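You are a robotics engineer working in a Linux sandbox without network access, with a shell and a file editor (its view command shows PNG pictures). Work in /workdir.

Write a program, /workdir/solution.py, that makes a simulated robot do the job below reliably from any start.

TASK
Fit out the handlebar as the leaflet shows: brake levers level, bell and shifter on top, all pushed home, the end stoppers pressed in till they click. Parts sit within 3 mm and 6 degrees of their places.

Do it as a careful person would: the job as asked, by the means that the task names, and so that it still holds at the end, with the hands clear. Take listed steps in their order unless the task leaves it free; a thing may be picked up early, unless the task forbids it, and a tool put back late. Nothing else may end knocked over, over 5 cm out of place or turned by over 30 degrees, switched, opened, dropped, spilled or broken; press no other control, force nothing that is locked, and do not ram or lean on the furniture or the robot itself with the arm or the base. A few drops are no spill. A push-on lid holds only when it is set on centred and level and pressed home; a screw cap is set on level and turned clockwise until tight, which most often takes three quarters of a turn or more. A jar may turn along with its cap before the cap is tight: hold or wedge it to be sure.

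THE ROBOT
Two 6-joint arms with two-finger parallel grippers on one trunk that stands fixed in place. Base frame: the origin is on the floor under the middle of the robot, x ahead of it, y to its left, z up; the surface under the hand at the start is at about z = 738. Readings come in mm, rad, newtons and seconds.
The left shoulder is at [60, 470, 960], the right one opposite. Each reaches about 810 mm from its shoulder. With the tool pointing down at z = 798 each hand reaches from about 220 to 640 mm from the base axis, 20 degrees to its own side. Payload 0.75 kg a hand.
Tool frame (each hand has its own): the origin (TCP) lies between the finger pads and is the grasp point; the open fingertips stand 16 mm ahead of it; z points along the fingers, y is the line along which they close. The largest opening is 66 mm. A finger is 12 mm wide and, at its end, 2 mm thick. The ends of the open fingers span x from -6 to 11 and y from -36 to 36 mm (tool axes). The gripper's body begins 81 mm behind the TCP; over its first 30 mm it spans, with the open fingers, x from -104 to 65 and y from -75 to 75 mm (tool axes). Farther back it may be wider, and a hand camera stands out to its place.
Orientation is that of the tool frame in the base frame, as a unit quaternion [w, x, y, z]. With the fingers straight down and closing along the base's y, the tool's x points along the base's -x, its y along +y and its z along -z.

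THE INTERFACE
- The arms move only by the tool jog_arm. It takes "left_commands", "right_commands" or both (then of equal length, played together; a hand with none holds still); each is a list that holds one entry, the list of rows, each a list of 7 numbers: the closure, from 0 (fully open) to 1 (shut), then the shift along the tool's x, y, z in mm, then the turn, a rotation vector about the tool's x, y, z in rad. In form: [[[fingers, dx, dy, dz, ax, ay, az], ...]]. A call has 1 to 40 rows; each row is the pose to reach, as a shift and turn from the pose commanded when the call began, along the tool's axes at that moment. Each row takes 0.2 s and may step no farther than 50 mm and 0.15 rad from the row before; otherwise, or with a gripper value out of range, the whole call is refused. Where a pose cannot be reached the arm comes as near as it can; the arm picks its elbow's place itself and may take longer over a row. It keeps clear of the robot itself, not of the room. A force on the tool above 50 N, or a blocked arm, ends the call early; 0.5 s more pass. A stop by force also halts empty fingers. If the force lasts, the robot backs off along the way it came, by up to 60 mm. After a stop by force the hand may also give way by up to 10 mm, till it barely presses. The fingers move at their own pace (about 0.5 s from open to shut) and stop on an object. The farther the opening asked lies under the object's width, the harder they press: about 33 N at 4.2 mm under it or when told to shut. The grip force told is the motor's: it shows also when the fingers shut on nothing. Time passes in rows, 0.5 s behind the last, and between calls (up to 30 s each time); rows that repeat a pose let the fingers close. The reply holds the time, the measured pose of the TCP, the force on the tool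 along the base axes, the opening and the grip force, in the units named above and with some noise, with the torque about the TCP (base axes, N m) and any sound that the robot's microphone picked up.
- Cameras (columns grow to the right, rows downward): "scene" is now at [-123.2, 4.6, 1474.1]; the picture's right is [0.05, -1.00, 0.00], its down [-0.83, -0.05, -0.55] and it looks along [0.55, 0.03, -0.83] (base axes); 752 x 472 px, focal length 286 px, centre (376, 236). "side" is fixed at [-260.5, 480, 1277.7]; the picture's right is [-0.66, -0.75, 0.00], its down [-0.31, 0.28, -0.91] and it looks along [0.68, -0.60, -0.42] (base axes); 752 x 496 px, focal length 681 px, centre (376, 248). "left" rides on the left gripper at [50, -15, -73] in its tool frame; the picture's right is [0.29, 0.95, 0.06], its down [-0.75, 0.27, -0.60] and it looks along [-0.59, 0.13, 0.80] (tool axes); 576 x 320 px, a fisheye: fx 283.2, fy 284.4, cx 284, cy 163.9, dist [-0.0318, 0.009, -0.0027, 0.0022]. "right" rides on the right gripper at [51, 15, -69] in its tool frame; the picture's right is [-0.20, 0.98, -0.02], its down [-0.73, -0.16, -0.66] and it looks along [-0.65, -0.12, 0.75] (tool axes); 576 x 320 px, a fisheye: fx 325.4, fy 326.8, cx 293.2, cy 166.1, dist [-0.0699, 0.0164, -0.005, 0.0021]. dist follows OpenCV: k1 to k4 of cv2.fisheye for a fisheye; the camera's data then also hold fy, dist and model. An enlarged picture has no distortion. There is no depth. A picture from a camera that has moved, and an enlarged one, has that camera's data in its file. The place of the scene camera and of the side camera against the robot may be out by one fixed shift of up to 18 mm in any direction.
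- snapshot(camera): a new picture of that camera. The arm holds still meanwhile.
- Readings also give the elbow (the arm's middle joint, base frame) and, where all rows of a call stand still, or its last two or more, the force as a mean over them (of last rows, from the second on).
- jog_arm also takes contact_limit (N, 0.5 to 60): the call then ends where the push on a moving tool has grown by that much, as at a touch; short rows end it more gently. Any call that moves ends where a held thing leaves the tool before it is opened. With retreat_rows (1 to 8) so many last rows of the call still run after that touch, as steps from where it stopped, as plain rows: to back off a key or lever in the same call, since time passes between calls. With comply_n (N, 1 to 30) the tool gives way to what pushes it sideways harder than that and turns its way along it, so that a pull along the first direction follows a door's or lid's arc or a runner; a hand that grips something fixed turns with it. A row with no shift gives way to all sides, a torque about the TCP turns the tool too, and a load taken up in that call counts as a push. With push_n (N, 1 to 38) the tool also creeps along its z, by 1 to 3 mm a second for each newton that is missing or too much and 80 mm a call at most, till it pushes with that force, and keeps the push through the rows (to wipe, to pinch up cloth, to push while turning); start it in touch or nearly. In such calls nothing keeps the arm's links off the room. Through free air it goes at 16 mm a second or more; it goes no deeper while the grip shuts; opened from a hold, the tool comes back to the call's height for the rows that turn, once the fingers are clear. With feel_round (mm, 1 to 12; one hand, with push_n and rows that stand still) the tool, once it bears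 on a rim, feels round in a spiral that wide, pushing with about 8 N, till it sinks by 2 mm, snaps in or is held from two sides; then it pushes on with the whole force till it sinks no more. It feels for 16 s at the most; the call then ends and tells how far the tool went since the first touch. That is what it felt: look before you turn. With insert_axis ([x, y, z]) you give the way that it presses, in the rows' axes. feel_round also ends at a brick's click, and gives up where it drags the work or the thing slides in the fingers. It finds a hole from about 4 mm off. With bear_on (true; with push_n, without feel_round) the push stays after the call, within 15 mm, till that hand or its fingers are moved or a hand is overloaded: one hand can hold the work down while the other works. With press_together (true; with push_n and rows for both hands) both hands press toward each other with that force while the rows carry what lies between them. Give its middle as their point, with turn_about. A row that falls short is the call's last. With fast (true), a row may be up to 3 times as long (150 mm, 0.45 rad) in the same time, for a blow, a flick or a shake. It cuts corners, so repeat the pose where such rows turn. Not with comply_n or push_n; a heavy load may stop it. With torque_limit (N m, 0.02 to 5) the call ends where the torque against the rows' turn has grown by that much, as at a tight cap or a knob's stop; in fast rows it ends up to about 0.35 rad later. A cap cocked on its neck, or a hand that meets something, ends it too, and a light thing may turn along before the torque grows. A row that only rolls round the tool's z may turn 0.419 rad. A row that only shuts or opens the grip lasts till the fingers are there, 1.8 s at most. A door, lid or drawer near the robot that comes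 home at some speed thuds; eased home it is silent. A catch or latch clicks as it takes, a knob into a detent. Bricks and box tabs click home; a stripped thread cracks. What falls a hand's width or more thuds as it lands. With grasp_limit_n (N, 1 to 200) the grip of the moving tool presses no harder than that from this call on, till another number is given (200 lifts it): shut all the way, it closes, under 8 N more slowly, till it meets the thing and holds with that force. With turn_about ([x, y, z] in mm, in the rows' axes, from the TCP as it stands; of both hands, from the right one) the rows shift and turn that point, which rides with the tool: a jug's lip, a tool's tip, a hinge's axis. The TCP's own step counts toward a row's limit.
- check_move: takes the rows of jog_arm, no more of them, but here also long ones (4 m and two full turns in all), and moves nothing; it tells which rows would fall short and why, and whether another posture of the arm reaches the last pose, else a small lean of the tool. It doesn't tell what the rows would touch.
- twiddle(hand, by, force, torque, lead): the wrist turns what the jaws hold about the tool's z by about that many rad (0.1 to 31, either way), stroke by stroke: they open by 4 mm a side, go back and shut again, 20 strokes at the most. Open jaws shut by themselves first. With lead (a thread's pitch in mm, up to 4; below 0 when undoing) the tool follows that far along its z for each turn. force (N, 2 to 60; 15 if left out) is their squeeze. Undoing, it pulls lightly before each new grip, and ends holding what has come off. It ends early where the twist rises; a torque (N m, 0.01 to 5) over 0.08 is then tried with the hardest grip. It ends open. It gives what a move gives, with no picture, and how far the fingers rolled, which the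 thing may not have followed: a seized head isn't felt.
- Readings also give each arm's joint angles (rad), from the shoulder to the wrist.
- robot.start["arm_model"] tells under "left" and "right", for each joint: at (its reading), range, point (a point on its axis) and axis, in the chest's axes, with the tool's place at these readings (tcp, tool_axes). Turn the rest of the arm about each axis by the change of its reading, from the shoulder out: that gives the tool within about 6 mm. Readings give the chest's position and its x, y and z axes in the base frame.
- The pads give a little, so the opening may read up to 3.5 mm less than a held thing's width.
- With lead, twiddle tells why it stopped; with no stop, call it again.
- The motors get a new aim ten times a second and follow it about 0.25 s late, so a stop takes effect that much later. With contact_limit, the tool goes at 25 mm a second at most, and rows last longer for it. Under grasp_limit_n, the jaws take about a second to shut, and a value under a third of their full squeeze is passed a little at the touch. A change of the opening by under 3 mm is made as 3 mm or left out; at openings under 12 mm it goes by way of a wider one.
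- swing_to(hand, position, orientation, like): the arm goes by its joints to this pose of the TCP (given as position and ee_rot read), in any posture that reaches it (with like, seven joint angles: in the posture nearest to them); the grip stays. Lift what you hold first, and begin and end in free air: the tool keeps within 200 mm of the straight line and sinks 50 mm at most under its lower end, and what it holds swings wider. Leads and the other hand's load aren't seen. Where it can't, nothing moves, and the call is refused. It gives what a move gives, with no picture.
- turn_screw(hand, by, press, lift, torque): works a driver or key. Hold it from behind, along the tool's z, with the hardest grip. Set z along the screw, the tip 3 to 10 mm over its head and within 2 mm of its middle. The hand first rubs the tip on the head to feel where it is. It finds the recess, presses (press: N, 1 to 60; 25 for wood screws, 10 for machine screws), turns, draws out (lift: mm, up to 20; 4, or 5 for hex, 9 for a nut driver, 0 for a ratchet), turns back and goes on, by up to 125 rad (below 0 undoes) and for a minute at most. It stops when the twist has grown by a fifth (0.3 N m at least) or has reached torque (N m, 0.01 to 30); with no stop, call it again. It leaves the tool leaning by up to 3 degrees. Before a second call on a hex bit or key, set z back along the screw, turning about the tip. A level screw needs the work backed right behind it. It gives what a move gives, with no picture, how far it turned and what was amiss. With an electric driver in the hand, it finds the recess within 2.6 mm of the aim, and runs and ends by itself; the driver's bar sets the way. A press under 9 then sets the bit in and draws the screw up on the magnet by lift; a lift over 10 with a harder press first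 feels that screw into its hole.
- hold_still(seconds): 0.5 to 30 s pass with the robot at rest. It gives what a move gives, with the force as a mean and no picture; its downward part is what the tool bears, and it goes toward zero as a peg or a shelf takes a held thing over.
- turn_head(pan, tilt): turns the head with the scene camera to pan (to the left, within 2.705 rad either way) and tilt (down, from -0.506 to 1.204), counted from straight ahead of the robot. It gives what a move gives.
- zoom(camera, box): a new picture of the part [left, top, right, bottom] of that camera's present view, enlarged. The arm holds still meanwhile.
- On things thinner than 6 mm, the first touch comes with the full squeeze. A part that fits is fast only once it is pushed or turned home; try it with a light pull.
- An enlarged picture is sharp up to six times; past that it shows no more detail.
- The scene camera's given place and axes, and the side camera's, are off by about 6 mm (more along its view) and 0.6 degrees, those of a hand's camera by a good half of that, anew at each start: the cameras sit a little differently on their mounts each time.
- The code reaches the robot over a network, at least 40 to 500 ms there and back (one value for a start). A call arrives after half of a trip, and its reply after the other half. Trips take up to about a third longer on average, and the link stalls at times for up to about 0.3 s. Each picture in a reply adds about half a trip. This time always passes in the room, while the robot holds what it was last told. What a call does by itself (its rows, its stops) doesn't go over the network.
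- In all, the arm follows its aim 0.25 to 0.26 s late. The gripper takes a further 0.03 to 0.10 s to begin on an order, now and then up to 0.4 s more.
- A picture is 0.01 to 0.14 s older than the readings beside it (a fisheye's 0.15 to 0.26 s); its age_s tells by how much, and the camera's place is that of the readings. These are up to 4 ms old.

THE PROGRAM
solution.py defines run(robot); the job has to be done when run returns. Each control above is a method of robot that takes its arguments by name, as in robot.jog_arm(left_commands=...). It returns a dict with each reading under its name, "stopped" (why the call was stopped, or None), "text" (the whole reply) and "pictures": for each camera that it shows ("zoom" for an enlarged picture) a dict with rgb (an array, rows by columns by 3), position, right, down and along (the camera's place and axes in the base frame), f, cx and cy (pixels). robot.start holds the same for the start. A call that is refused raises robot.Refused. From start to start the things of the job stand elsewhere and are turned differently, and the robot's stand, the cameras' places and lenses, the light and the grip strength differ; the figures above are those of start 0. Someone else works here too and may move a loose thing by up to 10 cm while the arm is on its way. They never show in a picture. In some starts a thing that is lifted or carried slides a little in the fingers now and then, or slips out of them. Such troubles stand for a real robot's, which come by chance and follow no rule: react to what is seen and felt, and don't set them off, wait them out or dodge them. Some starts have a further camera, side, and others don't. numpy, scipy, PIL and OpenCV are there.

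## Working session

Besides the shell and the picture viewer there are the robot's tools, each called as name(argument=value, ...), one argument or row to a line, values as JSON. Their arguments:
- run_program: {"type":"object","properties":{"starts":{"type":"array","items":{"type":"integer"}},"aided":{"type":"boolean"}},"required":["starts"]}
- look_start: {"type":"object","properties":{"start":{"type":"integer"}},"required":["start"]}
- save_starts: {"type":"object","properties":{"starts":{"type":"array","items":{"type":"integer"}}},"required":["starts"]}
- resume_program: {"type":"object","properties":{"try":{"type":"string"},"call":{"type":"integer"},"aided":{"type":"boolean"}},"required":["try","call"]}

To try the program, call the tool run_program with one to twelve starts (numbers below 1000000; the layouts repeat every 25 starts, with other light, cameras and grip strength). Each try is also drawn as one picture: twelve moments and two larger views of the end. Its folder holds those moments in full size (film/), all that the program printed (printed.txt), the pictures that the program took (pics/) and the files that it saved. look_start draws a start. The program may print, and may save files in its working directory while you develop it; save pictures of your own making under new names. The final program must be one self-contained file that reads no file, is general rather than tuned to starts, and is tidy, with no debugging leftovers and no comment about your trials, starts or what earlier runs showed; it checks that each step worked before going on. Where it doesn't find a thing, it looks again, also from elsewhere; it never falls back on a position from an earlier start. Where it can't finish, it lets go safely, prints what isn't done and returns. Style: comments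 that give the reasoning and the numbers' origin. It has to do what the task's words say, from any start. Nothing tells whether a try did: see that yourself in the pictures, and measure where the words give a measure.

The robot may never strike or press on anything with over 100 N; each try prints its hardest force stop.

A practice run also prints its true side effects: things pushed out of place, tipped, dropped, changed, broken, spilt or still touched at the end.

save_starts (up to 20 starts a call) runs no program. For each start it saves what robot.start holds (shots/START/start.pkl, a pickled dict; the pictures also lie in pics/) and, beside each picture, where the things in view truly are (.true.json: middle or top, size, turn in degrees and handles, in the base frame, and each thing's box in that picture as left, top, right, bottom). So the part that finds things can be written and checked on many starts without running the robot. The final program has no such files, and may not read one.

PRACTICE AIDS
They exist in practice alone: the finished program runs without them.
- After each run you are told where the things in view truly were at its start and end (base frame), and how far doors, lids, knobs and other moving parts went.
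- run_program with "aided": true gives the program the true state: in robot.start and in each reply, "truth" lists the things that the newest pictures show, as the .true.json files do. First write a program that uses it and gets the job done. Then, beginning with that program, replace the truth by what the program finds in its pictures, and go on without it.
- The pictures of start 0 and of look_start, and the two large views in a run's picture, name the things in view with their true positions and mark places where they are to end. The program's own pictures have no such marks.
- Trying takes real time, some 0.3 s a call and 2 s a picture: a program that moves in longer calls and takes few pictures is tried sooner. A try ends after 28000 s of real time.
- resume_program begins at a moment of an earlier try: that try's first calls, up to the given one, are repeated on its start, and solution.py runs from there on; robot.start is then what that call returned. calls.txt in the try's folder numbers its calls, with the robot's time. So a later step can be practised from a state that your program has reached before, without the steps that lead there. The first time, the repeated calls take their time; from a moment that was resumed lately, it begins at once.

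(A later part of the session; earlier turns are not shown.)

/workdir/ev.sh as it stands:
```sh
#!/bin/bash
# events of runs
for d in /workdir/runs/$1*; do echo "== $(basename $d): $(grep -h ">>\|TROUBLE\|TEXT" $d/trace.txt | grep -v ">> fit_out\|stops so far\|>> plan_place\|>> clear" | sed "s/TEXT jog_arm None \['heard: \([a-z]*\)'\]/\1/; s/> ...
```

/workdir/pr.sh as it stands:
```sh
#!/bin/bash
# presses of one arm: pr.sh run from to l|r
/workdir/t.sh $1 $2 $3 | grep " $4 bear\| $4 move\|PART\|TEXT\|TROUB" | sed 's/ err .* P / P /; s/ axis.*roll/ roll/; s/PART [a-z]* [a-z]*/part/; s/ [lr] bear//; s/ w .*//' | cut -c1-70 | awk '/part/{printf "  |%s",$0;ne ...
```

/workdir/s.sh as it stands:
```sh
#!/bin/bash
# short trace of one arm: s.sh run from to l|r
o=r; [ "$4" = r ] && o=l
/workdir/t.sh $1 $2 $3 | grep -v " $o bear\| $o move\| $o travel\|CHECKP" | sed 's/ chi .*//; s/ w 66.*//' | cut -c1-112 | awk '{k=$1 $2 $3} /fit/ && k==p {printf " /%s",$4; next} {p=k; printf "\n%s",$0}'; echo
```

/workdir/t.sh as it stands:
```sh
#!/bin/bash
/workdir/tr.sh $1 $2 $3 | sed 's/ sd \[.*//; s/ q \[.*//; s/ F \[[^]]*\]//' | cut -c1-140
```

View /workdir/v/o.png

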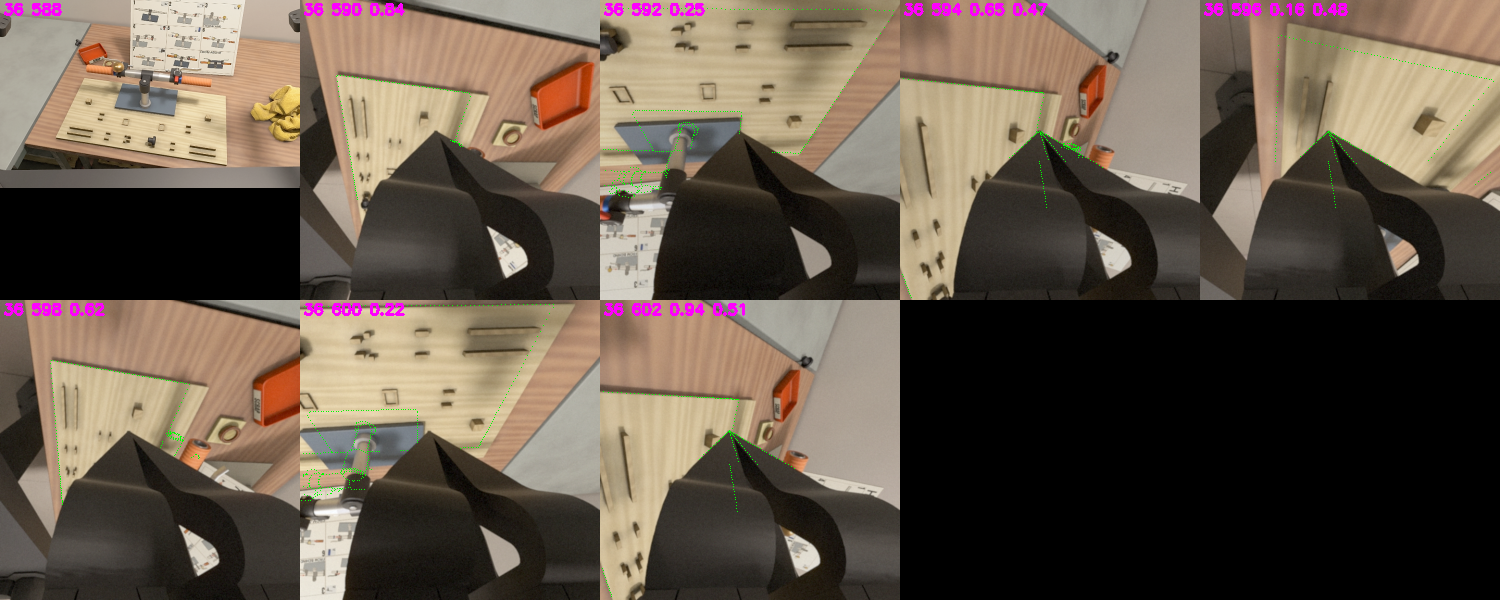

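```bash
cd /workdir && for s in 33 34 35 38 42; do grep "TROUBLE mount\|pop" runs/038_start$s/trace.txt | cut -c1-50 | tr '\n' ';'; echo; done; grep -h -B6 "TROUBLE mount" runs/038_start33/trace.txt | cut -c1-100; grep -h -A14 ">> press_stopper" runs/03[18]*/trace.txt | grep "bear \[ *-\?0. *-\?11" | sed 's/.* at //; s/ err.*//' | tr '\n' ' '
```

```text
162 TROUBLE mount it is not home;265 TROUBLE mount it is not home;
70 TROUBLE mount this grasp does not push it home;192 TROUBLE mount it is not where it should be;276 TROUBLE mount this grasp does not push it home;
70 TROUBLE mount this grasp does not push it home;401 TROUBLE mount stopped in row 8 (right hand): t;
33 TROUBLE mount something keeps the fingers from ;55 TROUBLE mount something keeps the fingers from ;202 TROUBLE mount it sticks;258 TROUBLE mount it sticks;316 TROUBLE mount it sticks;620 TEXT jog_arm None ['heard: pop'];
117 TROUBLE mount this grasp does not push it home;191 TROUBLE mount this grasp does not push it home;
159 PART left bell  [ -0.1 111.6  -0.3] axis [0.4 0.2] roll -3.9
161 l move at [ 80.5 112.3 186.6] err [ 0.7  0.3 -1.1] [-0.1  0.  -0.3] P [-4.  2.  6.] w 55.2 q [-4
162   fit stand 0.74 n229 [-0.4 -0.   0. ] [ 0. -0. -0.] chi 0.5 sd [0.3 0.2 0.3 0.1 0.1 0.1] 0.2s
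162   fit bell 0.70 n70 [ 0.2  0.4 -0.1] [ 0.4 -0.6 -0.2] chi 0.7 sd [0.3 0.3 0.3 0.6 0.5 0.6] 0.1s
162   fit bell 0.69 n70 [ 0.3  0.4 -0.2] [ 0.6 -0.7 -0.6] chi 0.4 sd [0.4 0.3 0.5 0.7 0.5 0.7] 0.4s
162 PART left bell  [  0.2 111.6  -0.1] axis [0.1 0.5] roll -4.5
162 TROUBLE mount it is not home
--
262 l bear [-0. -0. -0.] at [ 95.  128.8 119.2] err [ 0.  -0.1  0.1] [-0.1 -0.1 -0.1] P [-1.  1. -0.
264 l move at [ 92.9 152.1 155.3] err [-1.5 -0.4 -2.3] [-0.   0.7 -0.1] P [ 1.  1. -2.] w 42.5 q [-2
265   fit stand 0.63 n308 [-1.1 -1.3  0.3] [-0.   0.1 -0.1] chi 1.1 sd [0.2 0.3 0.2 0.1 0.1 0.1] 0.4
265   fit collar 0.76 n53 [ 0.1  2.3 -0.2] [-0.3  0.  -0. ] chi 1.2 sd [0.2 0.7 0.3 0.9 0.  0.9] 0.1
265   fit collar 0.76 n47 [ 0.1  1.7 -0.6] [-0.9 -0.  -0.3] chi 0.6 sd [0.2 1.1 0.6 1.7 0.1 1.7] 0.2
265 PART left collar  [  0.1 127.7  -0.2] axis [ 0.  -0.3] roll -0.2
265 TROUBLE mount it is not home
[ 96.7 253.  118. ] [ 95.1 253.  118. ] [ 94.4 253.1 118.3] [ 95.1 253.4 117.9] [  94.5 -254.7  118.4] [  95.4 -254.1  119.8] [ 94.9 253.8 115.9] [ 96.7 264.9 116. ] [ 96.2 243.7 119.2] [ 96.6 243.4 119.3] [ 95.4 242.6 119.3] [ 95.2 242.7 119.1] [ 95.3 242.7 119.1] [ 95.3 253.1 119.6] [ 95.2 253.4 117.4] [ 94.9 252.6 119. ] [ 100.2 -254.3  120.4] 
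```

```bash
cd /workdir && ./pr.sh 038_start34 50 70 l | cut -c1-100 | grep part; echo; ./pr.sh 038_start34 100 135 l | cut -c1-100 | grep "part\|TEXT" | tail -9; echo;  ./pr.sh 038_start34 170 194 r | cut -c1-100 | tail -12; ./ev.sh 038_start34 30 | cut -c1-700; echo; ./pr.sh 038_start42 100 117 r | cut -c1-100| grep part; ./pr.sh 038_start42 160 191 r | cut -c1-100 | grep part; ./pr.sh 038_start42 235 275 r | cut -c1-100 | grep "part\|TEXT" | head -12
```

```text
  |50 part [0.5 144 -0.2] roll 0.4
51 l move at [99.3 101.3 122.6] P [-3 1 1]  |52 part [0.4 100.7 -0.3] roll -0.1
56 [-0 -8 -0] at [99.2 96.2 122.7] P [-5 -5 3]  |57 part [0.5 95 -0.2] roll -0.2
59 [-0 -11 -0] at [99.4 95.7 122.6] P [-2 -10 4]  |60 part [0.4 94.8 -0.4] roll -0.2
62 [-0 -14 -0] at [99.3 94.2 122.9] P [-6 -10 7]  |63 part [0.4 95 -0.4] roll -0.3
65 [-0 -17 -0] at [99.2 89.9 122.8] P [-7 -11 5]  |66 part [0.6 94.7 -0.3] roll -0.6

108 l move at [120.9 228.2 128.2] P [-4 2 8]  |109 part [0.1 227.8 -0.5] roll 0.2
110 l move at [121.1 194.2 128.4] P [-4 1 1]  |111 part [0.2 194.5 -0.6] roll 0.2
112 l move at [120.9 151.1 128.3] P [-2 0 0]  |113 part [-0.1 150.8 -0.5] roll -0.2
114 l move at [120.6 106.2 128.3] P [-2 1 -0]  |115 part [-0 106.7 -0.5] roll 0.2
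119 [-0 -8 -0] at [120.6 95.3 129.4] P [-4 -4 1]  |120 part [0.2 93.9 0.2] roll -0.5
122 [-0 -11 -0] at [121.5 93.6 128.9] P [-6 -8 5]  |123 part [0.3 93.7 0] roll -0.0
125 TEXT jog_arm None ['heard: snap']
128 [-0 -0 -0] at [121 93.2 128.8] P [-2 2 2]  |130 part [-0 93.5 -0.1] roll 0.0
132 l move at [91.2 92.9 167.7] P [-3 2 2]  |133 part [-0.1 94.1 0.2] roll 0.3

170 [0 8 0] at [99.6 -97.5 121.8] P [-2 7 -1]  |171 part [0.3 -96.2 -0.4] roll -0.4
173 [0 11 0] at [99.6 -98.5 121.8] P [-3 10 1]  |174 part [0.4 -96.3 -0.4] roll -0.1
176 [0 14 0] at [99.7 -98.5 121.7] P [-1 14 -0]  |177 part [0.5 -96.3 -0.4] roll 0.1
179 [0 17 0] at [99.4 -92.3 122.5] P [-8 11 4]  |180 part [1.1 -95.7 -0.5] roll -0.3
182 [0 20 0] at [98.1 -80.4 123.5] P [-9 11 5]
183 [0 12 0] at [98.2 -80.4 123.4] P [-3 11 1]
185 [0 2 0] at [98.3 -80.4 123.4] P [-1 2 1]
187 [0 0 0] at [98.2 -80.3 123.5] P [1 1 -1]
189 [0 2 0] at [98.2 -80.3 123.6] P [0 3 -1]
191 [0 8 0] at [98.3 -80.3 123.5] P [0 9 -1]
192 TROUBLE mount it is not where it should be
193 TEXT jog_arm stopped in row 17 (right hand): the held thing left t
== 038_start34: 0 calibrate;22 l.lever;70 TROUBLE mount this grasp do;72 set_down l.lever;83 find l.lever;83 inspect l.lever;87 l.lever;125 snap;137 r.lever;192 TROUBLE mount it is not wh;193 (r.hand): the held thing l;200 find r.lever;200 inspect r.lever;204 inspect r.lever;208 lay_r.r.lever;218 set_down r.lever;225 find r.lever;225 inspect r.lever;229 r.lever;276 TROUBLE mount this grasp d;278 set_down r.lever;289 calibrate;311 find r.lever;311 inspect r.lever;315 r.lever;355 snap;367 l.bell;407 snap;419 r.shifter;453 snap;465 l.collar;495 r.collar;527 l.grip;557 r.grip;589 l.stopper;636 press_stopper l.l.stopper;648 snap;660 r.stopper;681 wiggle r.stopper;697 snap;

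100 r move at [99.1 -232.1 122.4] P [-4 -1 2]  |101 part [0.4 -229.9 -0.2] roll 0.4
102 r move at [99.1 -196.8 122.3] P [-3 -1 4]  |103 part [0.4 -195.3 -0.2] roll 0.0
104 r move at [99.1 -152.8 122.6] P [-5 -2 2]  |105 part [0.7 -156.7 -0.4] roll -1.6
107 r move at [99.3 -146.7 122.5] P [3 2 -2]  |108 part [1.8 -150.7 -1] roll -0.3
109 r move at [98.9 -101.4 122.3] P [0 1 -2]  |110 part [0.2 -106.4 -0.4] roll 0.2
114 [0 8 0] at [97.9 -91.3 122.7] P [-5 4 4]  |115 part [0.1 -95.6 -0.4] roll 0.0
161 r move at [123 -248.1 128.6] P [-4 2 3]  |162 part [-0.4 -247.4 0.7] roll 0.5
164 r move at [123.6 -248.1 125.1] P [-2 3 -2]  |165 part [4.3 -248.5 -5.3] roll -1.7
167 r move at [118.6 -240.2 128.8] P [-2 -0 4]  |168 part [0.8 -240.1 -0.9] roll 0.1
169 r move at [119.8 -225.3 128.8] P [-7 -2 6]  |170 part [0 -224.8 -0.4] roll 0.7
171 r move at [120.7 -190.1 129.4] P [-1 -0 2]  |172 part [1 -189 -0.7] roll -0.7
173 r move at [120.4 -143.3 128.7] P [-1 -0 0]  |174 part [1 -143.3 -1] roll -0.2
175 r move at [120.5 -102.4 129] P [-0 1 -0]  |176 part [0.6 -102.4 -0.1] roll 0.6
180 [0 8 0] at [120.9 -101.1 129] P [1 9 -2]  |181 part [1.1 -100.6 -0.5] roll 0.3
183 [0 11 0] at [120.9 -100.6 129] P [2 13 -3]  |184 part [1.2 -100.6 -0.6] roll 0.1
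186 [0 14 0] at [120.7 -100.3 129] P [1 15 -3]  |187 part [1.2 -100.2 -0.6] roll 0.2
  |235 part [0.2 -225.4 -0.2] roll 0.4
236 r move at [120.7 -191.2 130.1] P [-2 -0 3]  |237 part [0.2 -191.3 -0.1] roll 0.4
238 r move at [120.8 -144.6 130.3] P [-5 -3 4]  |239 part [0.1 -144.5 -0.3] roll -0.1
240 r move at [120.6 -99.4 130] P [-7 -3 5]  |241 part [0 -99.7 -0.5] roll 0.4
245 [0 8 0] at [121.7 -94.7 129.9] P [-2 7 -2]  |246 part [0.1 -94.6 -0.1] roll 0.7
248 TEXT jog_arm None ['heard: snap']
251 [0 0 0] at [121.4 -94.2 129.9] P [-0 -0 0]  |253 part [0.1 -94 -0] roll 0.5
255 r move at [92 -91.7 167.8] P [1 0 -3]  |256 part [0.1 -94.2 0.2] roll 0.2  |262 part [-135 74.1 
265 r move at [102.3 -198 113.2] P [-0 -0 0]  |268 part [-134.9 74.3 -104.1] roll 0.2  |274 part [-1
```

```bash
cd /workdir && ./s.sh 038_start38 23 33 l | cut -c1-105; ./s.sh 038_start38 182 202 l | grep -v "fit " | cut -c1-105; ./pr.sh 038_start38 244 258 l| cut -c1-100; python cs.py 300 5 038/38:30,52,186,190,193,196,199,202,258,316
```

```text
23 l travel at [-56.4 151.5 61.8] err [-0.5 -0.4 -1.4] [-0.4 0.1 0] P [0 0 0] w 38.2
24 fit lever 0.71 n137 [1.3 -3.3 -2.1] [-0.3 0.4 -0.3] /0.72
24 PART left lever [-131.8 163.2 -98.8] axis [3.7 17.4] roll 22.6
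26 fit stand 0.75 n294 [0.3 0.7 -0.3] [-0.2 0.1 -0.1]
30 l move at [-43.6 160.4 38.3] err [-0.7 0.5 -0.6] [0.1 0.3 -0] P [4 -1 -1] w 38.2
31 fit lever 0.71 n156 [0.7 0.1 -0.4] [0 -0.2 0.2] /0.71
31 PART left lever [-131.3 163.4 -99.4] axis [3.5 17.5] roll 22.3
32 l move at [-33.9 164.1 27] err [0.1 -2.7 3.2] [-0.4 -0.2 -0.3] P [4 0 -5] w 38.2
33 l move at [-34 164.2 27] err [0 -2.6 3.2] [-0.4 -0.2 -0.3] P [2 2 -2] w 38.2
33 TROUBLE mount something keeps the fingers from it
33 >> clear left lever

182 l move at [99.5 245.3 145.8] err [-1.1 -1.4 -0.6] [-0.2 0 -0.2] P [2 0 0] w 40.7
183 l move at [100.6 246.5 145.7] err [-0 -0.1 -0.8] [0.2 0 -0.1] P [-0 1 0] w 40.7
184 l move at [100.6 235.1 146.7] err [0 0.5 0.3] [0.2 -0.1 0] P [-1 -0 0] w 40.7
185 PART left bell [1.3 238 -0.1] axis [0.3 0.1] roll -1.5
186 l move at [101.2 220.4 145.8] err [1.2 0.3 -0.7] [0.1 0.1 -0.2] P [-3 -0 2] w 40.7
187 PART left bell [0.2 223.9 -0.4] axis [-0.2 0] roll 1.6
188 l move at [100.9 187.7 146.1] err [0.1 1.6 -0.1] [-0.1 0.1 -0.1] P [-5 1 9] w 40.7
189 PART left bell [-0.2 191.1 -0.3] axis [0.1 -0] roll 0.1
190 l move at [100.2 141.9 146.2] err [-0.3 -1.3 -0.1] [-0.1 0.1 -0.3] P [-3 2 7] w 40.7
191 PART left bell [-0.3 145.3 -0.4] axis [0.4 -0.1] roll -0.3
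192 l move at [101.1 123.7 145.8] err [1 10.4 -0.5] [0.7 0.4 0.6] P [-4 -3 7] w 40.7
193 PART left bell [0.2 127.3 -0.8] axis [-0.6 0.7] roll 0.6
193 >> wiggle left bell
194 l wiggle at [101.4 124.2 146] err [0.7 5.8 0.2] [0.4 0.2 0.4] P [2 -4 -1] w 40.7
195 l move at [102 123.9 146.1] err [1.2 10.6 0.3] [0.9 0.6 0.8] P [2 -6 3] w 40.7
196 PART left bell [0.4 127.3 -0.4] axis [-1 0.9] roll 1.0
196 >> wiggle left bell
197 l wiggle at [101.7 123.9 146.3] err [0.7 5.5 0] [0.4 0.2 0.5] P [3 -4 -2] w 40.7
198 l move at [102.4 123.2 145.9] err [1.4 9.9 -0.3] [1 0.5 0.8] P [3 -7 -1] w 40.7
199 PART left bell [0.5 127.3 -0.5] axis [-0.7 0.9] roll 1.6
199 >> wiggle left bell
200 l wiggle at [103 123.5 146] err [1.9 5.1 -0.2] [0.4 0.1 0.3] P [1 -3 0] w 40.7
201 l move at [103.1 123.4 146.1] err [2 10.1 -0.1] [0.8 0.3 0.8] P [-1 -5 0] w 40.7
202 PART left bell [0.3 127.3 -0.6] axis [-0.9 0.8] roll 3.7
202 TROUBLE mount it sticks
202 >> clear left bell

244 l move at [100 187.5 146.4] P [1 -0 1]  |245 part [-0 191.3 -0.1] roll 0.1
246 l move at [100.1 144.3 146.7] P [-4 1 3]  |247 part [-0.2 147.6 -0.2] roll -0.4
248 l move at [100.6 123.7 146] P [-4 -3 4]  |249 part [0.3 127.1 -0.7] roll 0.4
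251 l move at [101.5 124.4 146] P [3 -7 0]  |252 part [0.3 127.4 -0.7] roll 1.6
254 l move at [101.7 124.2 146.3] P [-3 -4 0]  |255 part [0.2 127.4 -0.6] roll 1.2
257 l move at [102.8 123.7 146.5] P [4 -8 -3]  |258 part [0.2 127.2 -0.5] roll 1.8
258 TROUBLE mount it sticks
```

View /workdir/v/o.png

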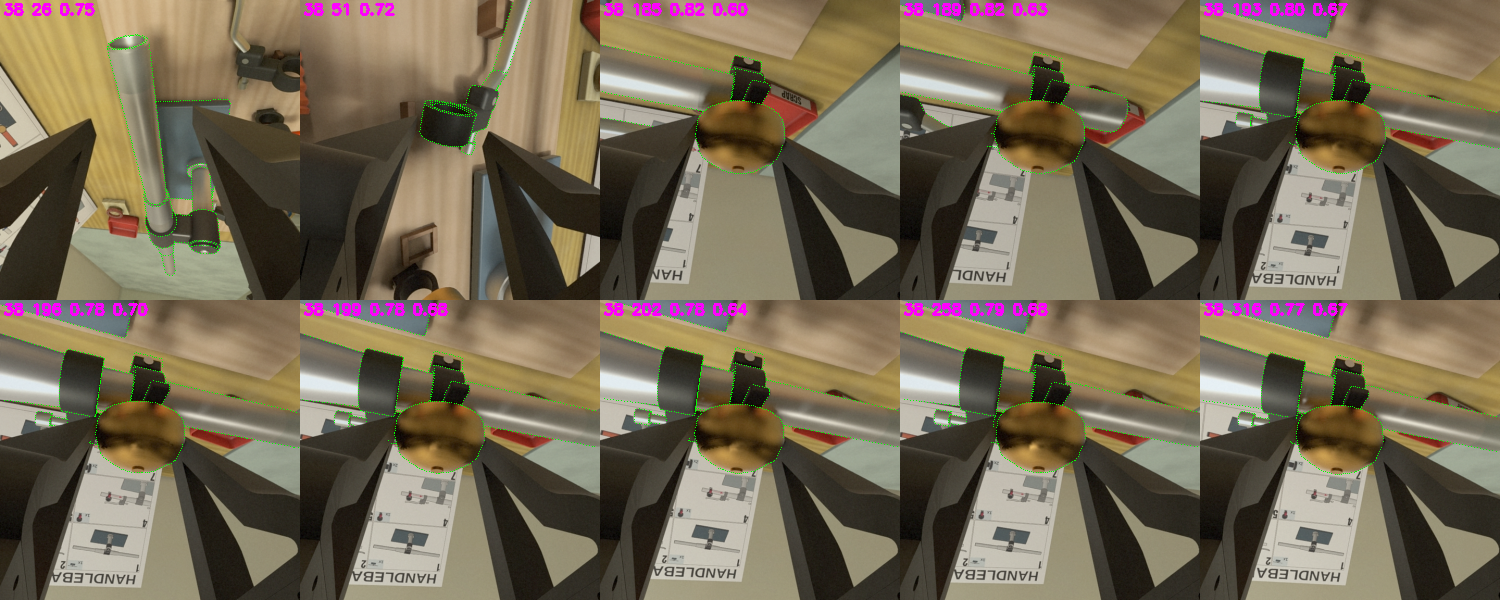

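```bash
cd /workdir && wc -l src/*.py && cat src/g_job.py
```

```text
   59 src/a_geom.py
  115 src/b_mesh.py
   89 src/c_kit.py
  206 src/d_fit.py
  328 src/e_arm.py
  152 src/f_part.py
  575 src/g_job.py
 1524 total


# ---------------------------------------------------------------- the job

LOOKOUT = shift(350, 420, 1080) @ leaning(0)    # base frame: high, and out of the head's sight of the board
HIGH = 190                                      # fingertips this high over the board clear the fitted bar
MOST_GAP, MOST_ROLL = 2.4, 4.5                  # the task's 3 mm and 6 degrees, less the camera's error
FREE_SPOTS = [(-55, 120), (-55, 250), (-55, 30), (-55, -20), (-70, 205), (60, 190)]


class Job:
    def __init__(self, robot):
        self.link = Link(robot)
        self.arms = {1: Arm(self.link, 'left', 1), -1: Arm(self.link, 'right', -1)}
        self.parts = leaflet_order()
        self.calibrated = False
        self.rebuild()

    def rebuild(self):
        """Mounted parts count as a piece of the stand."""
        skins = stand_skins() + [apply(shift(z=-0.3) @ on_bar(part.side, part.home, roll(part.pose)), skin)
                                 for part in self.parts if part.mounted for skin in part.skins]
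        self.stand, self.kit = Shape(skins), Shape(skins + [BOARD])

    def loose(self, arm, but):
        return [(part.shape, part.place(arm)) for part in self.parts if part is not but and not part.mounted]

    def screens(self, arm, but=None):
        """What may hide that part, or else the stand, from the hand's camera."""
        things = self.loose(arm, but) + ([(self.stand, np.eye(4))] if but else [])
        return arm.finger_screens() + [(shape, inv(arm.camera()) @ pose) for shape, pose in things]

    def obstacles(self, arm, but, cradles=True):
        things = self.loose(arm, but) + [(self.stand, np.eye(4))] + [(CRADLES, arm.board())] * cradles
        return np.concatenate([apply(pose, shape.cloud) for shape, pose in things])

    # Looking.

    def survey(self):
        """Finds the kit with the head; gives a picture of it and the camera's pose in the kit."""
        self.withdraw()
        for pan, tilt, x in ((0, 0.87, 430), (0.15, 0.8, 530), (-0.15, 0.95, 330)):
            self.link.ask('turn_head', pan=pan, tilt=tilt)
            picture = self.link.ask('zoom', camera='scene', box=[176, 110, 576, 362])['pictures']['zoom']
            camera, view = picture_pose(picture), View(picture)
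            guesses = [shift(x, y, z) @ turn(yaw * DEG * Z)
                       for y, z, yaw in product((-100, 100), (690, 715, 740), range(-27, 28, 3))]
            found = max((fit(view, self.kit, inv(camera) @ guess, scatter_of(20, (1, 1, 3)))
                         for guess in sweep(View(picture, 160 / picture['f']), camera, self.kit, guesses, 105)),
                        key=merit)
            if found.score > FAIR_FIT:
                return view, inv(found.pose)
        raise Trouble('the handlebar is not to be seen')

    def calibrate(self):
        """Each hand looks at the kit from four postures, and so learns how its readings err."""
        self.calibrated = False
        view, camera = self.survey()
        kit = picture_pose(view.picture) @ scaled(inv(camera), 0.96)
        posts = (shift(-20, 300, 250) @ leaning(0), shift(-90, 110, 200) @ leaning(15, 0, 80),
                 shift(-60, 300, 150) @ leaning(40, -10), shift(-100, 250, 120) @ leaning(0))
        for arm in self.arms.values():
            arm.begin(frame(kit[:3, 3], rot(rotvec(kit) * Z)))
            seen = 0
            for post in 2 * posts:
                if seen < 4:
                    arm.travel(sided(post, arm.side))
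                    view = arm.view(arm.hand()[:3, 3], 0.7)
                    seen += arm.learn_place(view, self.kit, self.screens(arm))
                    if seen in (2, 4):
                        arm.learn_bracket(view)
            self.park(arm)
            if seen < 4:
                raise Trouble(f'the {arm.name} hand does not see the handlebar')
        self.calibrated = True

    def look(self, arm, target, mm=0.7):
        """Takes a picture and finds in it the stand, which may have slid by about mm."""
        view = arm.view(target, 0.58)
        if not arm.learn_place(view, self.stand, self.screens(arm), mm):
            raise Trouble('the handlebar is not to be seen')
        return view

    def measure(self, arm, view, part, mm, degrees, prior=None, least=POOR_FIT):
        """Corrects a part's pose, which is unsure by mm and degrees, or thrice that if it has slid."""
        back, place = inv(arm.camera()), part.place(arm)
        scatter = scatter_of(mm, np.ones(3) * degrees * [1, 0.01 if part.round else 1, 1])
        near, far = (best_fit(view, part.shape, back @ (place if prior is None else prior), times ** 2 * scatter,
                              self.screens(arm, part)) for times in (1, 3))
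        found = far if far.merit > 1.15 * abs(near.merit) else near
        if found.score < least:
            part.lost = not part.holder
            raise Trouble('it is not where it should be')
        part.pose = part.pose @ inv(back @ place) @ found.pose

    def inspect(self, part, poses, hung=False):
        """Looks closely for the part near these poses, and notes its pose if it is there."""
        spot = np.median([apply(pose, part.centre) for pose in poses], axis=0)
        for side, back, spin in product((part.side, -part.side), (55, 40, 20) if hung else (10, 30, 50), (0, 90, 45)):
            arm, hand = self.arms[side], frame(spot) @ sided(leaning(back, 0, spin), side) @ shift(12, 0, -15)
            way = self.way_out(arm, hand, Grasp(hand, 0, WIDEST), self.obstacles(arm, part), 1)
            if way:
                break
        else:
            return False
        arm.opening = WIDEST
        arm.travel(*way[:0:-1])
        view = self.look(arm, spot, 3) if hung else arm.view(spot, 0.62)
        found = recognise(view, arm.camera(), part.shape, poses, self.screens(arm, part))
        place = arm.camera() @ found.pose
        arm.travel(*way[2:])
        self.park(arm)
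        if found.score < FAIR_FIT or not (part.may_hang(place) if hung else self.may_lie(arm, part, place)):
            return False
        part.threaded = hung
        part.pose = on_bar(part.side, abs(place[1, 3]), roll(place)) if hung else inv(arm.board()) @ place
        return True

    def may_lie(self, arm, part, place):
        """Whether the part would rest there on the board or a cradle, and not inside something else."""
        points = apply(place, part.shape.cloud)
        gaps = cKDTree(self.obstacles(arm, part, cradles=False)).query(points)[0]
        return -6 < min(points[:, 2] - ground(points)) < 19 and np.mean(gaps < 3) < 0.15

    def overviews(self):
        yield self.survey()
        for arm in self.arms.values():
            arm.travel(sided(shift(-60, 200, 260) @ leaning(15, -10), arm.side))
            view, camera = arm.view(apply(arm.hand(), 200 * Z), 0.9), arm.camera()
            self.park(arm)
            yield view, camera

    def find(self, part):
        """Seeks a part that has slipped out or been moved: where it was, then all over the board."""
        arm = self.arms[part.side]
        last = part.middle(arm)
        # What falls from the bar thuds.
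        fallen, self.link.thudded = self.link.thudded, False
        if part.threaded and not fallen:
            for y in np.arange(part.home + 15, BAR_END + part.front, 50):
                rolls = range(0, 1 if part.round else 360, 8)
                if self.inspect(part, [on_bar(part.side, y, back) for back in rolls], hung=True):
                    return
        if self.inspect(part, part.lying(*last[:2])):
            return
        for view, camera in self.overviews():
            spots = [spot for spot in blots(view, camera, self.obstacles(arm, part, cradles=False))
                     if -200 < spot[0] < 190 and abs(spot[1]) < 420]
            for x, y, _ in sorted(spots, key=lambda spot: length(spot - last) - 10 * ground(spot))[:10]:
                found = recognise(view, camera, part.shape, part.lying(x, y), [(self.stand, inv(camera))])
                x, y, _ = apply(camera @ found.pose, part.centre)
                if found.score > POOR_FIT and self.inspect(part, part.lying(x, y)):
                    return
        raise Trouble('it is not to be found')

    # Planning.

    def way_out(self, arm, hand, grasp, obstacles, first=0):
        """A free way from that pose of the hand back along the fingers and up, or None.

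        Under the bar it leads toward the robot before it rises. It is checked from pose number first on.
        """
        back = hand @ shift(z=-45)
        for x in (back[0, 3], min(back[0, 3], -20)):
            way = [hand, back] + [frame((x, back[1, 3], max(z, back[2, 3])), hand[:3, :3]) for z in (85, HIGH)]
            poses = [blend(a, b, share) for a, b in zip(way[first:], way[first + 1:]) for share in (0, 0.5)]
            if all(arm.ease(pose) > 0.05 and not arm.hits(pose, obstacles, grasp.width, grasp.opening)
                   for pose in poses):
                return way
        return None

    def reaches(self, arm, part, place, grasp, obstacles):
        """Whether the hand can get to this grasp of the part at that place, and away again."""
        hand = place @ grasp.pose
        return (hand[2, 2] < -0.45 and arm.ease(hand) > 0.05
                and not arm.hits(hand, apply(place, part.shape.cloud), grasp.width, grasp.opening)
                and self.way_out(arm, hand, grasp, obstacles))

    def plan(self, part):
        """Chooses the grasp to mount it by, and a round part's roll, that leave the joints most room."""
        arm = self.arms[part.side]
        place, obstacles = part.place(arm), self.obstacles(arm, part)
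        # Rolled, the fingers on the left collar would meet the bell's dome.
        backs = (0, 10, 20, -10, 30, 40, 50) if part.round and part.name != 'left collar' else (0,)
        stations = np.linspace(BAR_END + part.front + 20, part.home, 4)
        choices = []
        for grasp in part.grasps:
            eases = [min(arm.ease(on_bar(part.side, y, back) @ grasp.pose) for y in stations) for back in backs]
            for twin in part.twins * bool(max(eases) > 0.05):
                # A round part is best taken from straight above and from its outboard end.
                plain = (0.5 * (place @ twin)[1, 1] - 3 * (place @ twin @ grasp.pose)[2, 2]) * part.round
                choices.append((min(max(eases), arm.ease(place @ twin @ grasp.pose)) + plain - grasp.cost,
                                twin, grasp, backs[np.argmax(eases)]))
        for ease, twin, grasp, back in sorted(choices, key=lambda choice: -choice[0]):
            if self.reaches(arm, part, place @ twin, grasp, obstacles):
                part.pose, part.grasp, part.back = part.pose @ twin, grasp, back
                return True
        return False

    def places(self, part, grasp, now):
        """Yields where on the board a part held so might be set down, each with its cost.

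        Best is its cradle. A part that cannot roll may also go to a free spot, and if it cannot be
        turned all the way upright, it is left to topple on from as far as the hand gets it. Failing
        that, it goes to a free spot as it lies now, where there is room for a better grasp.
        """
        # Tipped by less than 17 degrees, even a collar falls back upright.
        for twin, tip in product(part.twins, (0, -12, 12)):
            yield abs(tip) / 30, part.cradle @ shift(z=abs(tip) / 8) @ turn(tip * DEG * X) @ twin
        tilts = sorted((leaning(0, out) @ inv(grasp.pose) for out in range(-56, 57, 8)), key=lambda pose: -pose[2, 2])
        costs = [(1 + 2 * np.arccos(np.clip(tilt[2, 2], -1, 1)), tilt) for tilt in tilts[:4 * (not part.round)]]
        for cost, tilt in costs + [(8, now)]:
            lying = part.grounded(tilt, 0, 0)
            for (x, y), yaw in product(FREE_SPOTS, range(0, 360, 45)):
                pose = shift(x, part.side * y) @ turn(yaw * DEG * Z) @ lying
                if tilt is not now or length((pose - now)[:2, 3]) > 30:
                    yield cost + 0.2 * (3 - np.trace(pose[:3, :3])), pose

    def plan_place(self, arm, part, grasps):
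        """The best of these grasps for laying the part right, and the place to lay it."""
        obstacles = self.obstacles(arm, part)
        nearest = cKDTree(obstacles)
        choices = [(cost + grasp.cost, grasp, pose) for grasp in grasps
                   for cost, pose in self.places(part, grasp, part.place(arm))]
        for cost, grasp, pose in sorted(choices, key=lambda choice: choice[0]):
            place = shift(z=1) @ arm.board() @ pose
            if self.reaches(arm, part, place, grasp, obstacles) and (
                    cost < 1 or nearest.query(apply(place, part.shape.cloud[::9]))[0].min() > 8):
                return grasp, place
        return None, None

    # Handling.

    def park(self, arm):
        here = arm.hand()
        arm.travel(shift(z=max(0, HIGH - here[2, 3])) @ here, sided(shift(-30, 260, 200) @ leaning(5), arm.side))

    def approach(self, arm, part):
        """Brings the open hand before the part and looks at it."""
        way = self.way_out(arm, part.place(arm) @ part.grasp.pose, part.grasp, self.obstacles(arm, part))
        arm.opening = part.grasp.opening
        arm.travel(*way[:0:-1])
        self.see_lying(arm, part, *((3, 3) if part.sought or part.threaded else ((10, 18, 1.5), (2, 2, 9))))

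    def see_lying(self, arm, part, mm, degrees):
        middle = part.place(arm)[:3, 3]
        view = self.look(arm, middle, 2) if part.threaded else arm.view(middle, 0.58)
        self.measure(arm, view, part, mm, degrees, least=POOR_FIT if part.sought else FAIR_FIT)

    def take(self, arm, part):
        def hand(short):
            return part.place(arm) @ part.grasp.pose @ shift(z=-short)

        arm.move(hand(18), 8)
        self.see_lying(arm, part, 2, 2)
        arm.settle(hand(17), 2)
        arm.move(hand(0), 4, free=False)
        if arm.miss(hand(0)) > 1.3:
            arm.move(hand(0), free=False)
        if arm.miss(hand(0)) > 4:
            raise Trouble('something keeps the fingers from it')
        arm.fingers(0)
        self.link.thudded = False
        part.pose, part.holder = inv(arm.hand()) @ part.place(arm), arm
        # The fingers draw it to their middle.
        part.pose = shift(y=(inv(part.grasp.pose) - part.pose)[1, 3]) @ part.pose
        if abs(arm.width + 2 - part.grasp.width * arm.errors[SIZE]) > 5:
            part.leave()
            part.lost = True
            raise Trouble('the fingers did not shut on it squarely')

    def lift(self, part):
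        """Takes the held part off the bar or the board, and sees how it sits in the fingers."""
        arm = part.holder
        if part.threaded:
            run = BAR_END + part.front + 30 - part.along()
            arm.move(shift(y=part.side * run) @ arm.hand(), 5, free=False)
            if part.along() < BAR_END + part.front:
                raise Trouble('it does not come off the bar')
            part.threaded = False
        else:
            arm.move(shift(z=45) @ arm.hand(), 9, free=False)
        self.check_hold(part)
        self.measure(arm, arm.view(part.place(arm)[:3, 3], 0.58), part, 2, 4)

    def rise(self, part, height):
        """The poses by which the held part gets up to that height, clear of the bar."""
        here = part.holder.hand()
        if abs(here[1, 3]) < BAR_END + 25 and here[0, 3] < 130:
            here = shift(min(0, -20 - here[0, 3])) @ here
        return here, shift(z=height - here[2, 3]) @ here

    def set_down(self, part):
        arm = part.holder
        grasp, place = self.plan_place(arm, part, [part.grasp])
        hand = (arm.board() @ part.cradle if place is None else place) @ inv(part.pose)
        arm.travel(*self.rise(part, HIGH), shift(z=HIGH - hand[2, 3]) @ hand, shift(z=30) @ hand)
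        arm.move(shift(z=12) @ hand, 5)
        arm.move(hand, 2, free=False)
        part.leave()
        part.lost = True
        self.let_go(arm)
        self.park(arm)

    def lay_right(self, part):
        """Picks up a part that cannot be mounted as it lies, and lays it down better."""
        for arm in (self.arms[part.side], self.arms[-part.side]):
            place, obstacles = part.place(arm), self.obstacles(arm, part)
            grasps = [grasp for grasp in part.handles if (part.threaded or abs((place @ grasp.pose)[2, 1]) < 0.35)
                      and self.reaches(arm, part, place, grasp, obstacles)]
            part.grasp, _ = self.plan_place(arm, part, grasps)
            if part.grasp:
                self.approach(arm, part)
                self.take(arm, part)
                self.lift(part)
                return self.set_down(part)
        part.lost = True
        raise Trouble('it lies where no hand can take it')

    def let_go(self, arm):
        """Opens a little, if the hand holds anything, and draws it back along the fingers."""
        if arm.opening == 0 and arm.width > 5:
            arm.fingers(min(arm.width + 14, WIDEST))
        arm.move(arm.hand() @ shift(z=-45), 9, free=False)

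    # Mounting.

    def check_hold(self, part):
        if part.holder.width < 10:
            raise Trouble('it slipped out')

    def see_held(self, part, slid=0.7):
        arm = part.holder
        self.check_hold(part)
        self.measure(arm, self.look(arm, part.place(arm)[:3, 3], slid), part, 1.5, 3)

    def see_threaded(self, part):
        """On the bar, only a held part's place along it and its turn are left to be seen."""
        arm = part.holder
        self.check_hold(part)
        view = self.look(arm, part.place(arm)[:3, 3])
        self.measure(arm, view, part, (0.4, 2, 0.4), (1.5, 2.5, 1.5), part.on_axis(self.link.snapped and part.home))
        off = (BAR - part.place(arm)[:3, 3]) * [1, 0, 1]
        if length(off) > 3:
            raise Trouble('it has missed the bar')
        part.pose = inv(arm.hand()) @ frame(off) @ part.place(arm)
        if part.grasp.off_axis and arm.ease(part.hand_for(part.home)) < 0.7 * arm.ease(part.seat() @ part.grasp.pose):
            # It has pivoted so far that the elbow would run straight; the bar will pivot it back.
            part.pose = frame(axes=inv(part.pose @ part.grasp.pose)[:3, :3]) @ part.pose

    def offer(self, part):
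        """Sets the part on the bar's end. The camera sees both, so its own errors drop out."""
        arm, mouth = part.holder, BAR_END + part.front
        arm.travel(*self.rise(part, 140), shift(-90, 0, 15) @ part.hand_for(mouth + 45), part.hand_for(mouth + 30))
        self.see_held(part, 3)
        for _ in range(3):
            arm.move(part.hand_for(mouth + 10), 4)
            self.see_held(part)
            arm.move(part.hand_for(mouth + 3), 2)
            arm.settle(part.hand_for(mouth + 3), 1.2)
            part.threaded = True
            if self.slide(part, mouth - 9, 1.5, self.see_held):
                return
            arm.move(part.hand_for(mouth + 22), 4, free=False)
            part.threaded = False
        raise Trouble('it does not go onto the bar')

    def wiggle(self, part, radius):
        """Circles the part about the bar's axis while it bears lightly on whatever stops it."""
        arm, ahead = part.holder, part.hand_for(part.along() - 6)
        turns = np.arange(1, 25) / 8
        offsets = [rot(2 * np.pi * t * Y) @ (radius * min(t / 1.5, 1, 2 * (3 - t)) * X) for t in turns]
        arm.play([arm.solve(frame(offset) @ ahead) for offset in offsets], free=False)

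    def slide(self, part, y, stride, see):
        for radius in (0, 1.3, 2, 3):
            if radius:
                self.wiggle(part, radius)
            part.holder.move(part.hand_for(y), stride, free=False)
            see(part)
            if part.along() < y + 5:
                return True
        return False

    def thread(self, part):
        """Leads the part along the bar to 5 mm short of its place."""
        for advance in (15, 35, 45, 45, 45):
            goal = max(part.along() - advance, part.home + 5)
            if part.along() > part.home + 14 and not self.slide(part, goal, 4, self.see_threaded):
                raise Trouble('it sticks')

    def hold_bar(self, arm):
        """The stand is loose and slides from about 14 N on, so the other hand holds the bar."""
        hand = max((on_bar(arm.side, 200, back) @ sided(leaning(0, 10), arm.side) for back in (10, 20, 0, 30, 40)),
                   key=arm.ease)
        arm.opening = 50
        arm.travel(hand @ shift(z=-75), hand @ shift(z=-30))
        self.look(arm, BAR + arm.side * 150 * Y, 3)
        arm.move(hand @ shift(z=14), 6)
        arm.settle(hand @ shift(z=14), 1.5)
        arm.fingers(0)
        if arm.width < 12:
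            raise Trouble('the other hand missed the bar')

    def press(self, arm, way, forces, enough):
        """Presses ever harder along the bar, against the other hand, till a snap, a pop or enough(force)."""
        helper, snapped = self.arms[-arm.side], self.link.snapped
        start, hold = arm.hand(), helper.hand()
        for newtons in forces:
            if newtons > 6:
                helper.bear(hold, -(newtons - 4) * way)
            if self.link.snapped != snapped or not arm.bear(shift(y=(arm.hand() - start)[1, 3]) @ start, newtons * way):
                break
            # No part is pressed over more than 15 mm; a hand that goes farther has slid off.
            if self.link.snapped != snapped or max(arm.miss(start), helper.miss(hold)) > 20 or enough(newtons):
                break
        for easing in range(newtons - 8, 0, -10):
            arm.bear(arm.hand(), easing * way)
            helper.bear(helper.hand(), -max(easing - 4, 0) * way)
        for each in (arm, helper)[:1 + (newtons > 6)]:
            each.bear(each.hand(), 0 * way)

    def press_held(self, part, forces, slack):
        """Presses the held part inward, but stops when it turns; tells if it slid in the fingers or jammed."""
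        def fails(newtons):
            if newtons < 7:
                return False
            self.see_threaded(part)
            slid = part.along() - part.side * (arm.hand() - part.grasp.pose)[1, 3]
            faults.append(slid > slack or newtons > 12 and part.along() > part.home + 4.5)
            return faults[-1] or part.askew() > 3.5

        arm, faults = part.holder, []
        self.press(arm, -part.side * Y, forces, fails)
        return any(faults)

    def latch(self, part):
        """Presses a lever, the bell or the shifter over its detent, which locks whatever roll it has."""
        arm = part.holder
        for first in (5, 8, 8, 8):
            if self.link.snapped and part.askew() > MOST_ROLL:
                self.press(arm, part.side * Y, range(5, 24, 3), lambda _: part.along() > part.home + 3)
            # The roll is set on a run inward, which leaves each joint's friction taken up that way.
            for _ in range(2):
                if part.askew() > 1.8 and not self.link.snapped:
                    arm.move(part.hand_for(part.home + 16), 4, free=False)
                    arm.move(part.hand_for(part.home + 4), 3, free=False)
                    self.see_threaded(part)
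            failed = not self.link.snapped and self.press_held(part, (2, *range(first, 24, 3)), 6)
            if self.link.snapped:
                self.see_threaded(part)
                if part.askew() < MOST_ROLL:
                    return
            elif failed:
                for grasp in part.grasps:
                    grasp.cost += 3 * (grasp.off_axis == part.grasp.off_axis)
                raise Trouble('this grasp does not push it home')
        raise Trouble('it does not latch level')

    def press_stopper(self, arm, part):
        """Fingers round the head would meet the grip, so the shut hand presses on it from outside."""
        # Leaning out by 19 degrees, the fingers' inner edge is upright, 5 mm from their middle.
        hand = max((on_bar(part.side, abs(part.pose[1, 3]) + 9.7 + 5, back) @ shift(z=-8)
                    @ sided(leaning(0, 19), part.side) for back in (0, 10, 20, 30, 40)), key=arm.ease)
        arm.opening = 0
        arm.travel(shift(0, 16 * part.side, 35) @ hand, shift(y=14 * part.side) @ hand)
        arm.move(shift(y=2 * part.side) @ hand, 3, free=False)
        self.press(arm, -part.side * Y, (3, *range(5, 30, 3)), lambda _: False)
        arm.move(shift(y=12 * part.side) @ arm.hand(), 6)
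        self.let_go(arm)
        if not self.link.snapped:
            raise Trouble('it does not click')

    def see_seated(self, arm, part):
        view = self.look(arm, part.pose[:3, 3], 2)
        self.measure(arm, view, part, (0.4, 2.5, 0.4), (1, 2.5, 1))

    def put_on(self, arm, part):
        if not self.plan(part):
            raise Trouble('it cannot be taken as it lies')
        if part.latches:
            self.hold_bar(self.arms[-part.side])
        self.take(arm, part)
        if not part.threaded:
            self.lift(part)
            self.offer(part)
        self.thread(part)
        if part.kind == 'stopper':
            self.press_held(part, range(2, 21, 3), 3)
            if part.along() > part.home + 5:
                raise Trouble('it sticks')
        elif part.latches:
            self.latch(part)
        else:
            self.press(arm, -part.side * Y, (3, 5, 6, 6), lambda newtons: newtons > 3 and part.along() < part.home + 1)
        part.leave(self.link.snapped)
        self.let_go(arm)
        self.see_seated(arm, part)
        if part.kind == 'stopper' and not self.link.snapped:
            self.press_stopper(arm, part)
            arm.fingers(WIDEST)
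            part.pose = part.seat()
            self.see_seated(arm, part)

    def is_home(self, part):
        return (part.threaded and abs(abs(part.pose[1, 3]) - part.home) < MOST_GAP and part.askew() < MOST_ROLL
                and (self.link.snapped or not part.latches))

    def mount(self, part):
        arm, helper = self.arms[part.side], self.arms[-part.side]
        self.approach(arm, part)
        if not self.is_home(part):
            self.put_on(arm, part)
        if not self.is_home(part):
            raise Trouble('it is not home')
        part.mounted, self.link.snapped = True, False
        self.rebuild()
        self.retire(helper)
        self.park(arm)

    def retire(self, arm):
        if arm.hand()[2, 3] < HIGH - 20:
            self.let_go(arm)
            self.park(arm)

    def clear(self, part):
        """After a trouble: lays down what is held, unless it has latched, and takes both hands away."""
        if part.holder and not self.link.snapped:
            with suppress(Trouble):
                self.check_hold(part)
                if part.threaded:
                    self.lift(part)
                self.set_down(part)
        if part.holder:
            part.leave(self.link.snapped)
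            part.lost = not self.link.snapped
        for arm in self.arms.values():
            with suppress(Trouble):
                self.retire(arm)
        self.withdraw()

    def withdraw(self):
        for side, arm in self.arms.items():
            with suppress(Trouble):
                arm.swing(sided(LOOKOUT, side))

    def fit_out(self, part):
        for attempt in range(1, 11):
            if part.mounted:
                break
            try:
                if attempt % 4 == 0 or not self.calibrated:
                    self.calibrate()
                if part.lost:
                    self.find(part)
                    part.lost, part.sought = False, True
                if self.plan(part):
                    self.mount(part)
                else:
                    self.lay_right(part)
            except Trouble as trouble:
                print(f'{part.name}, attempt {attempt}: {trouble}')
                self.clear(part)


def run(robot):
    job = Job(robot)
    for part in job.parts:
        job.fit_out(part)
        # Each part goes on behind the one before, so none can be left out.
        if not part.mounted:
            break
    job.withdraw()
    missing = [part.name for part in job.parts if not part.mounted]
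    print('Not mounted: ' + ', '.join(missing) + '.' if missing else 'The handlebar is fitted out.')
```

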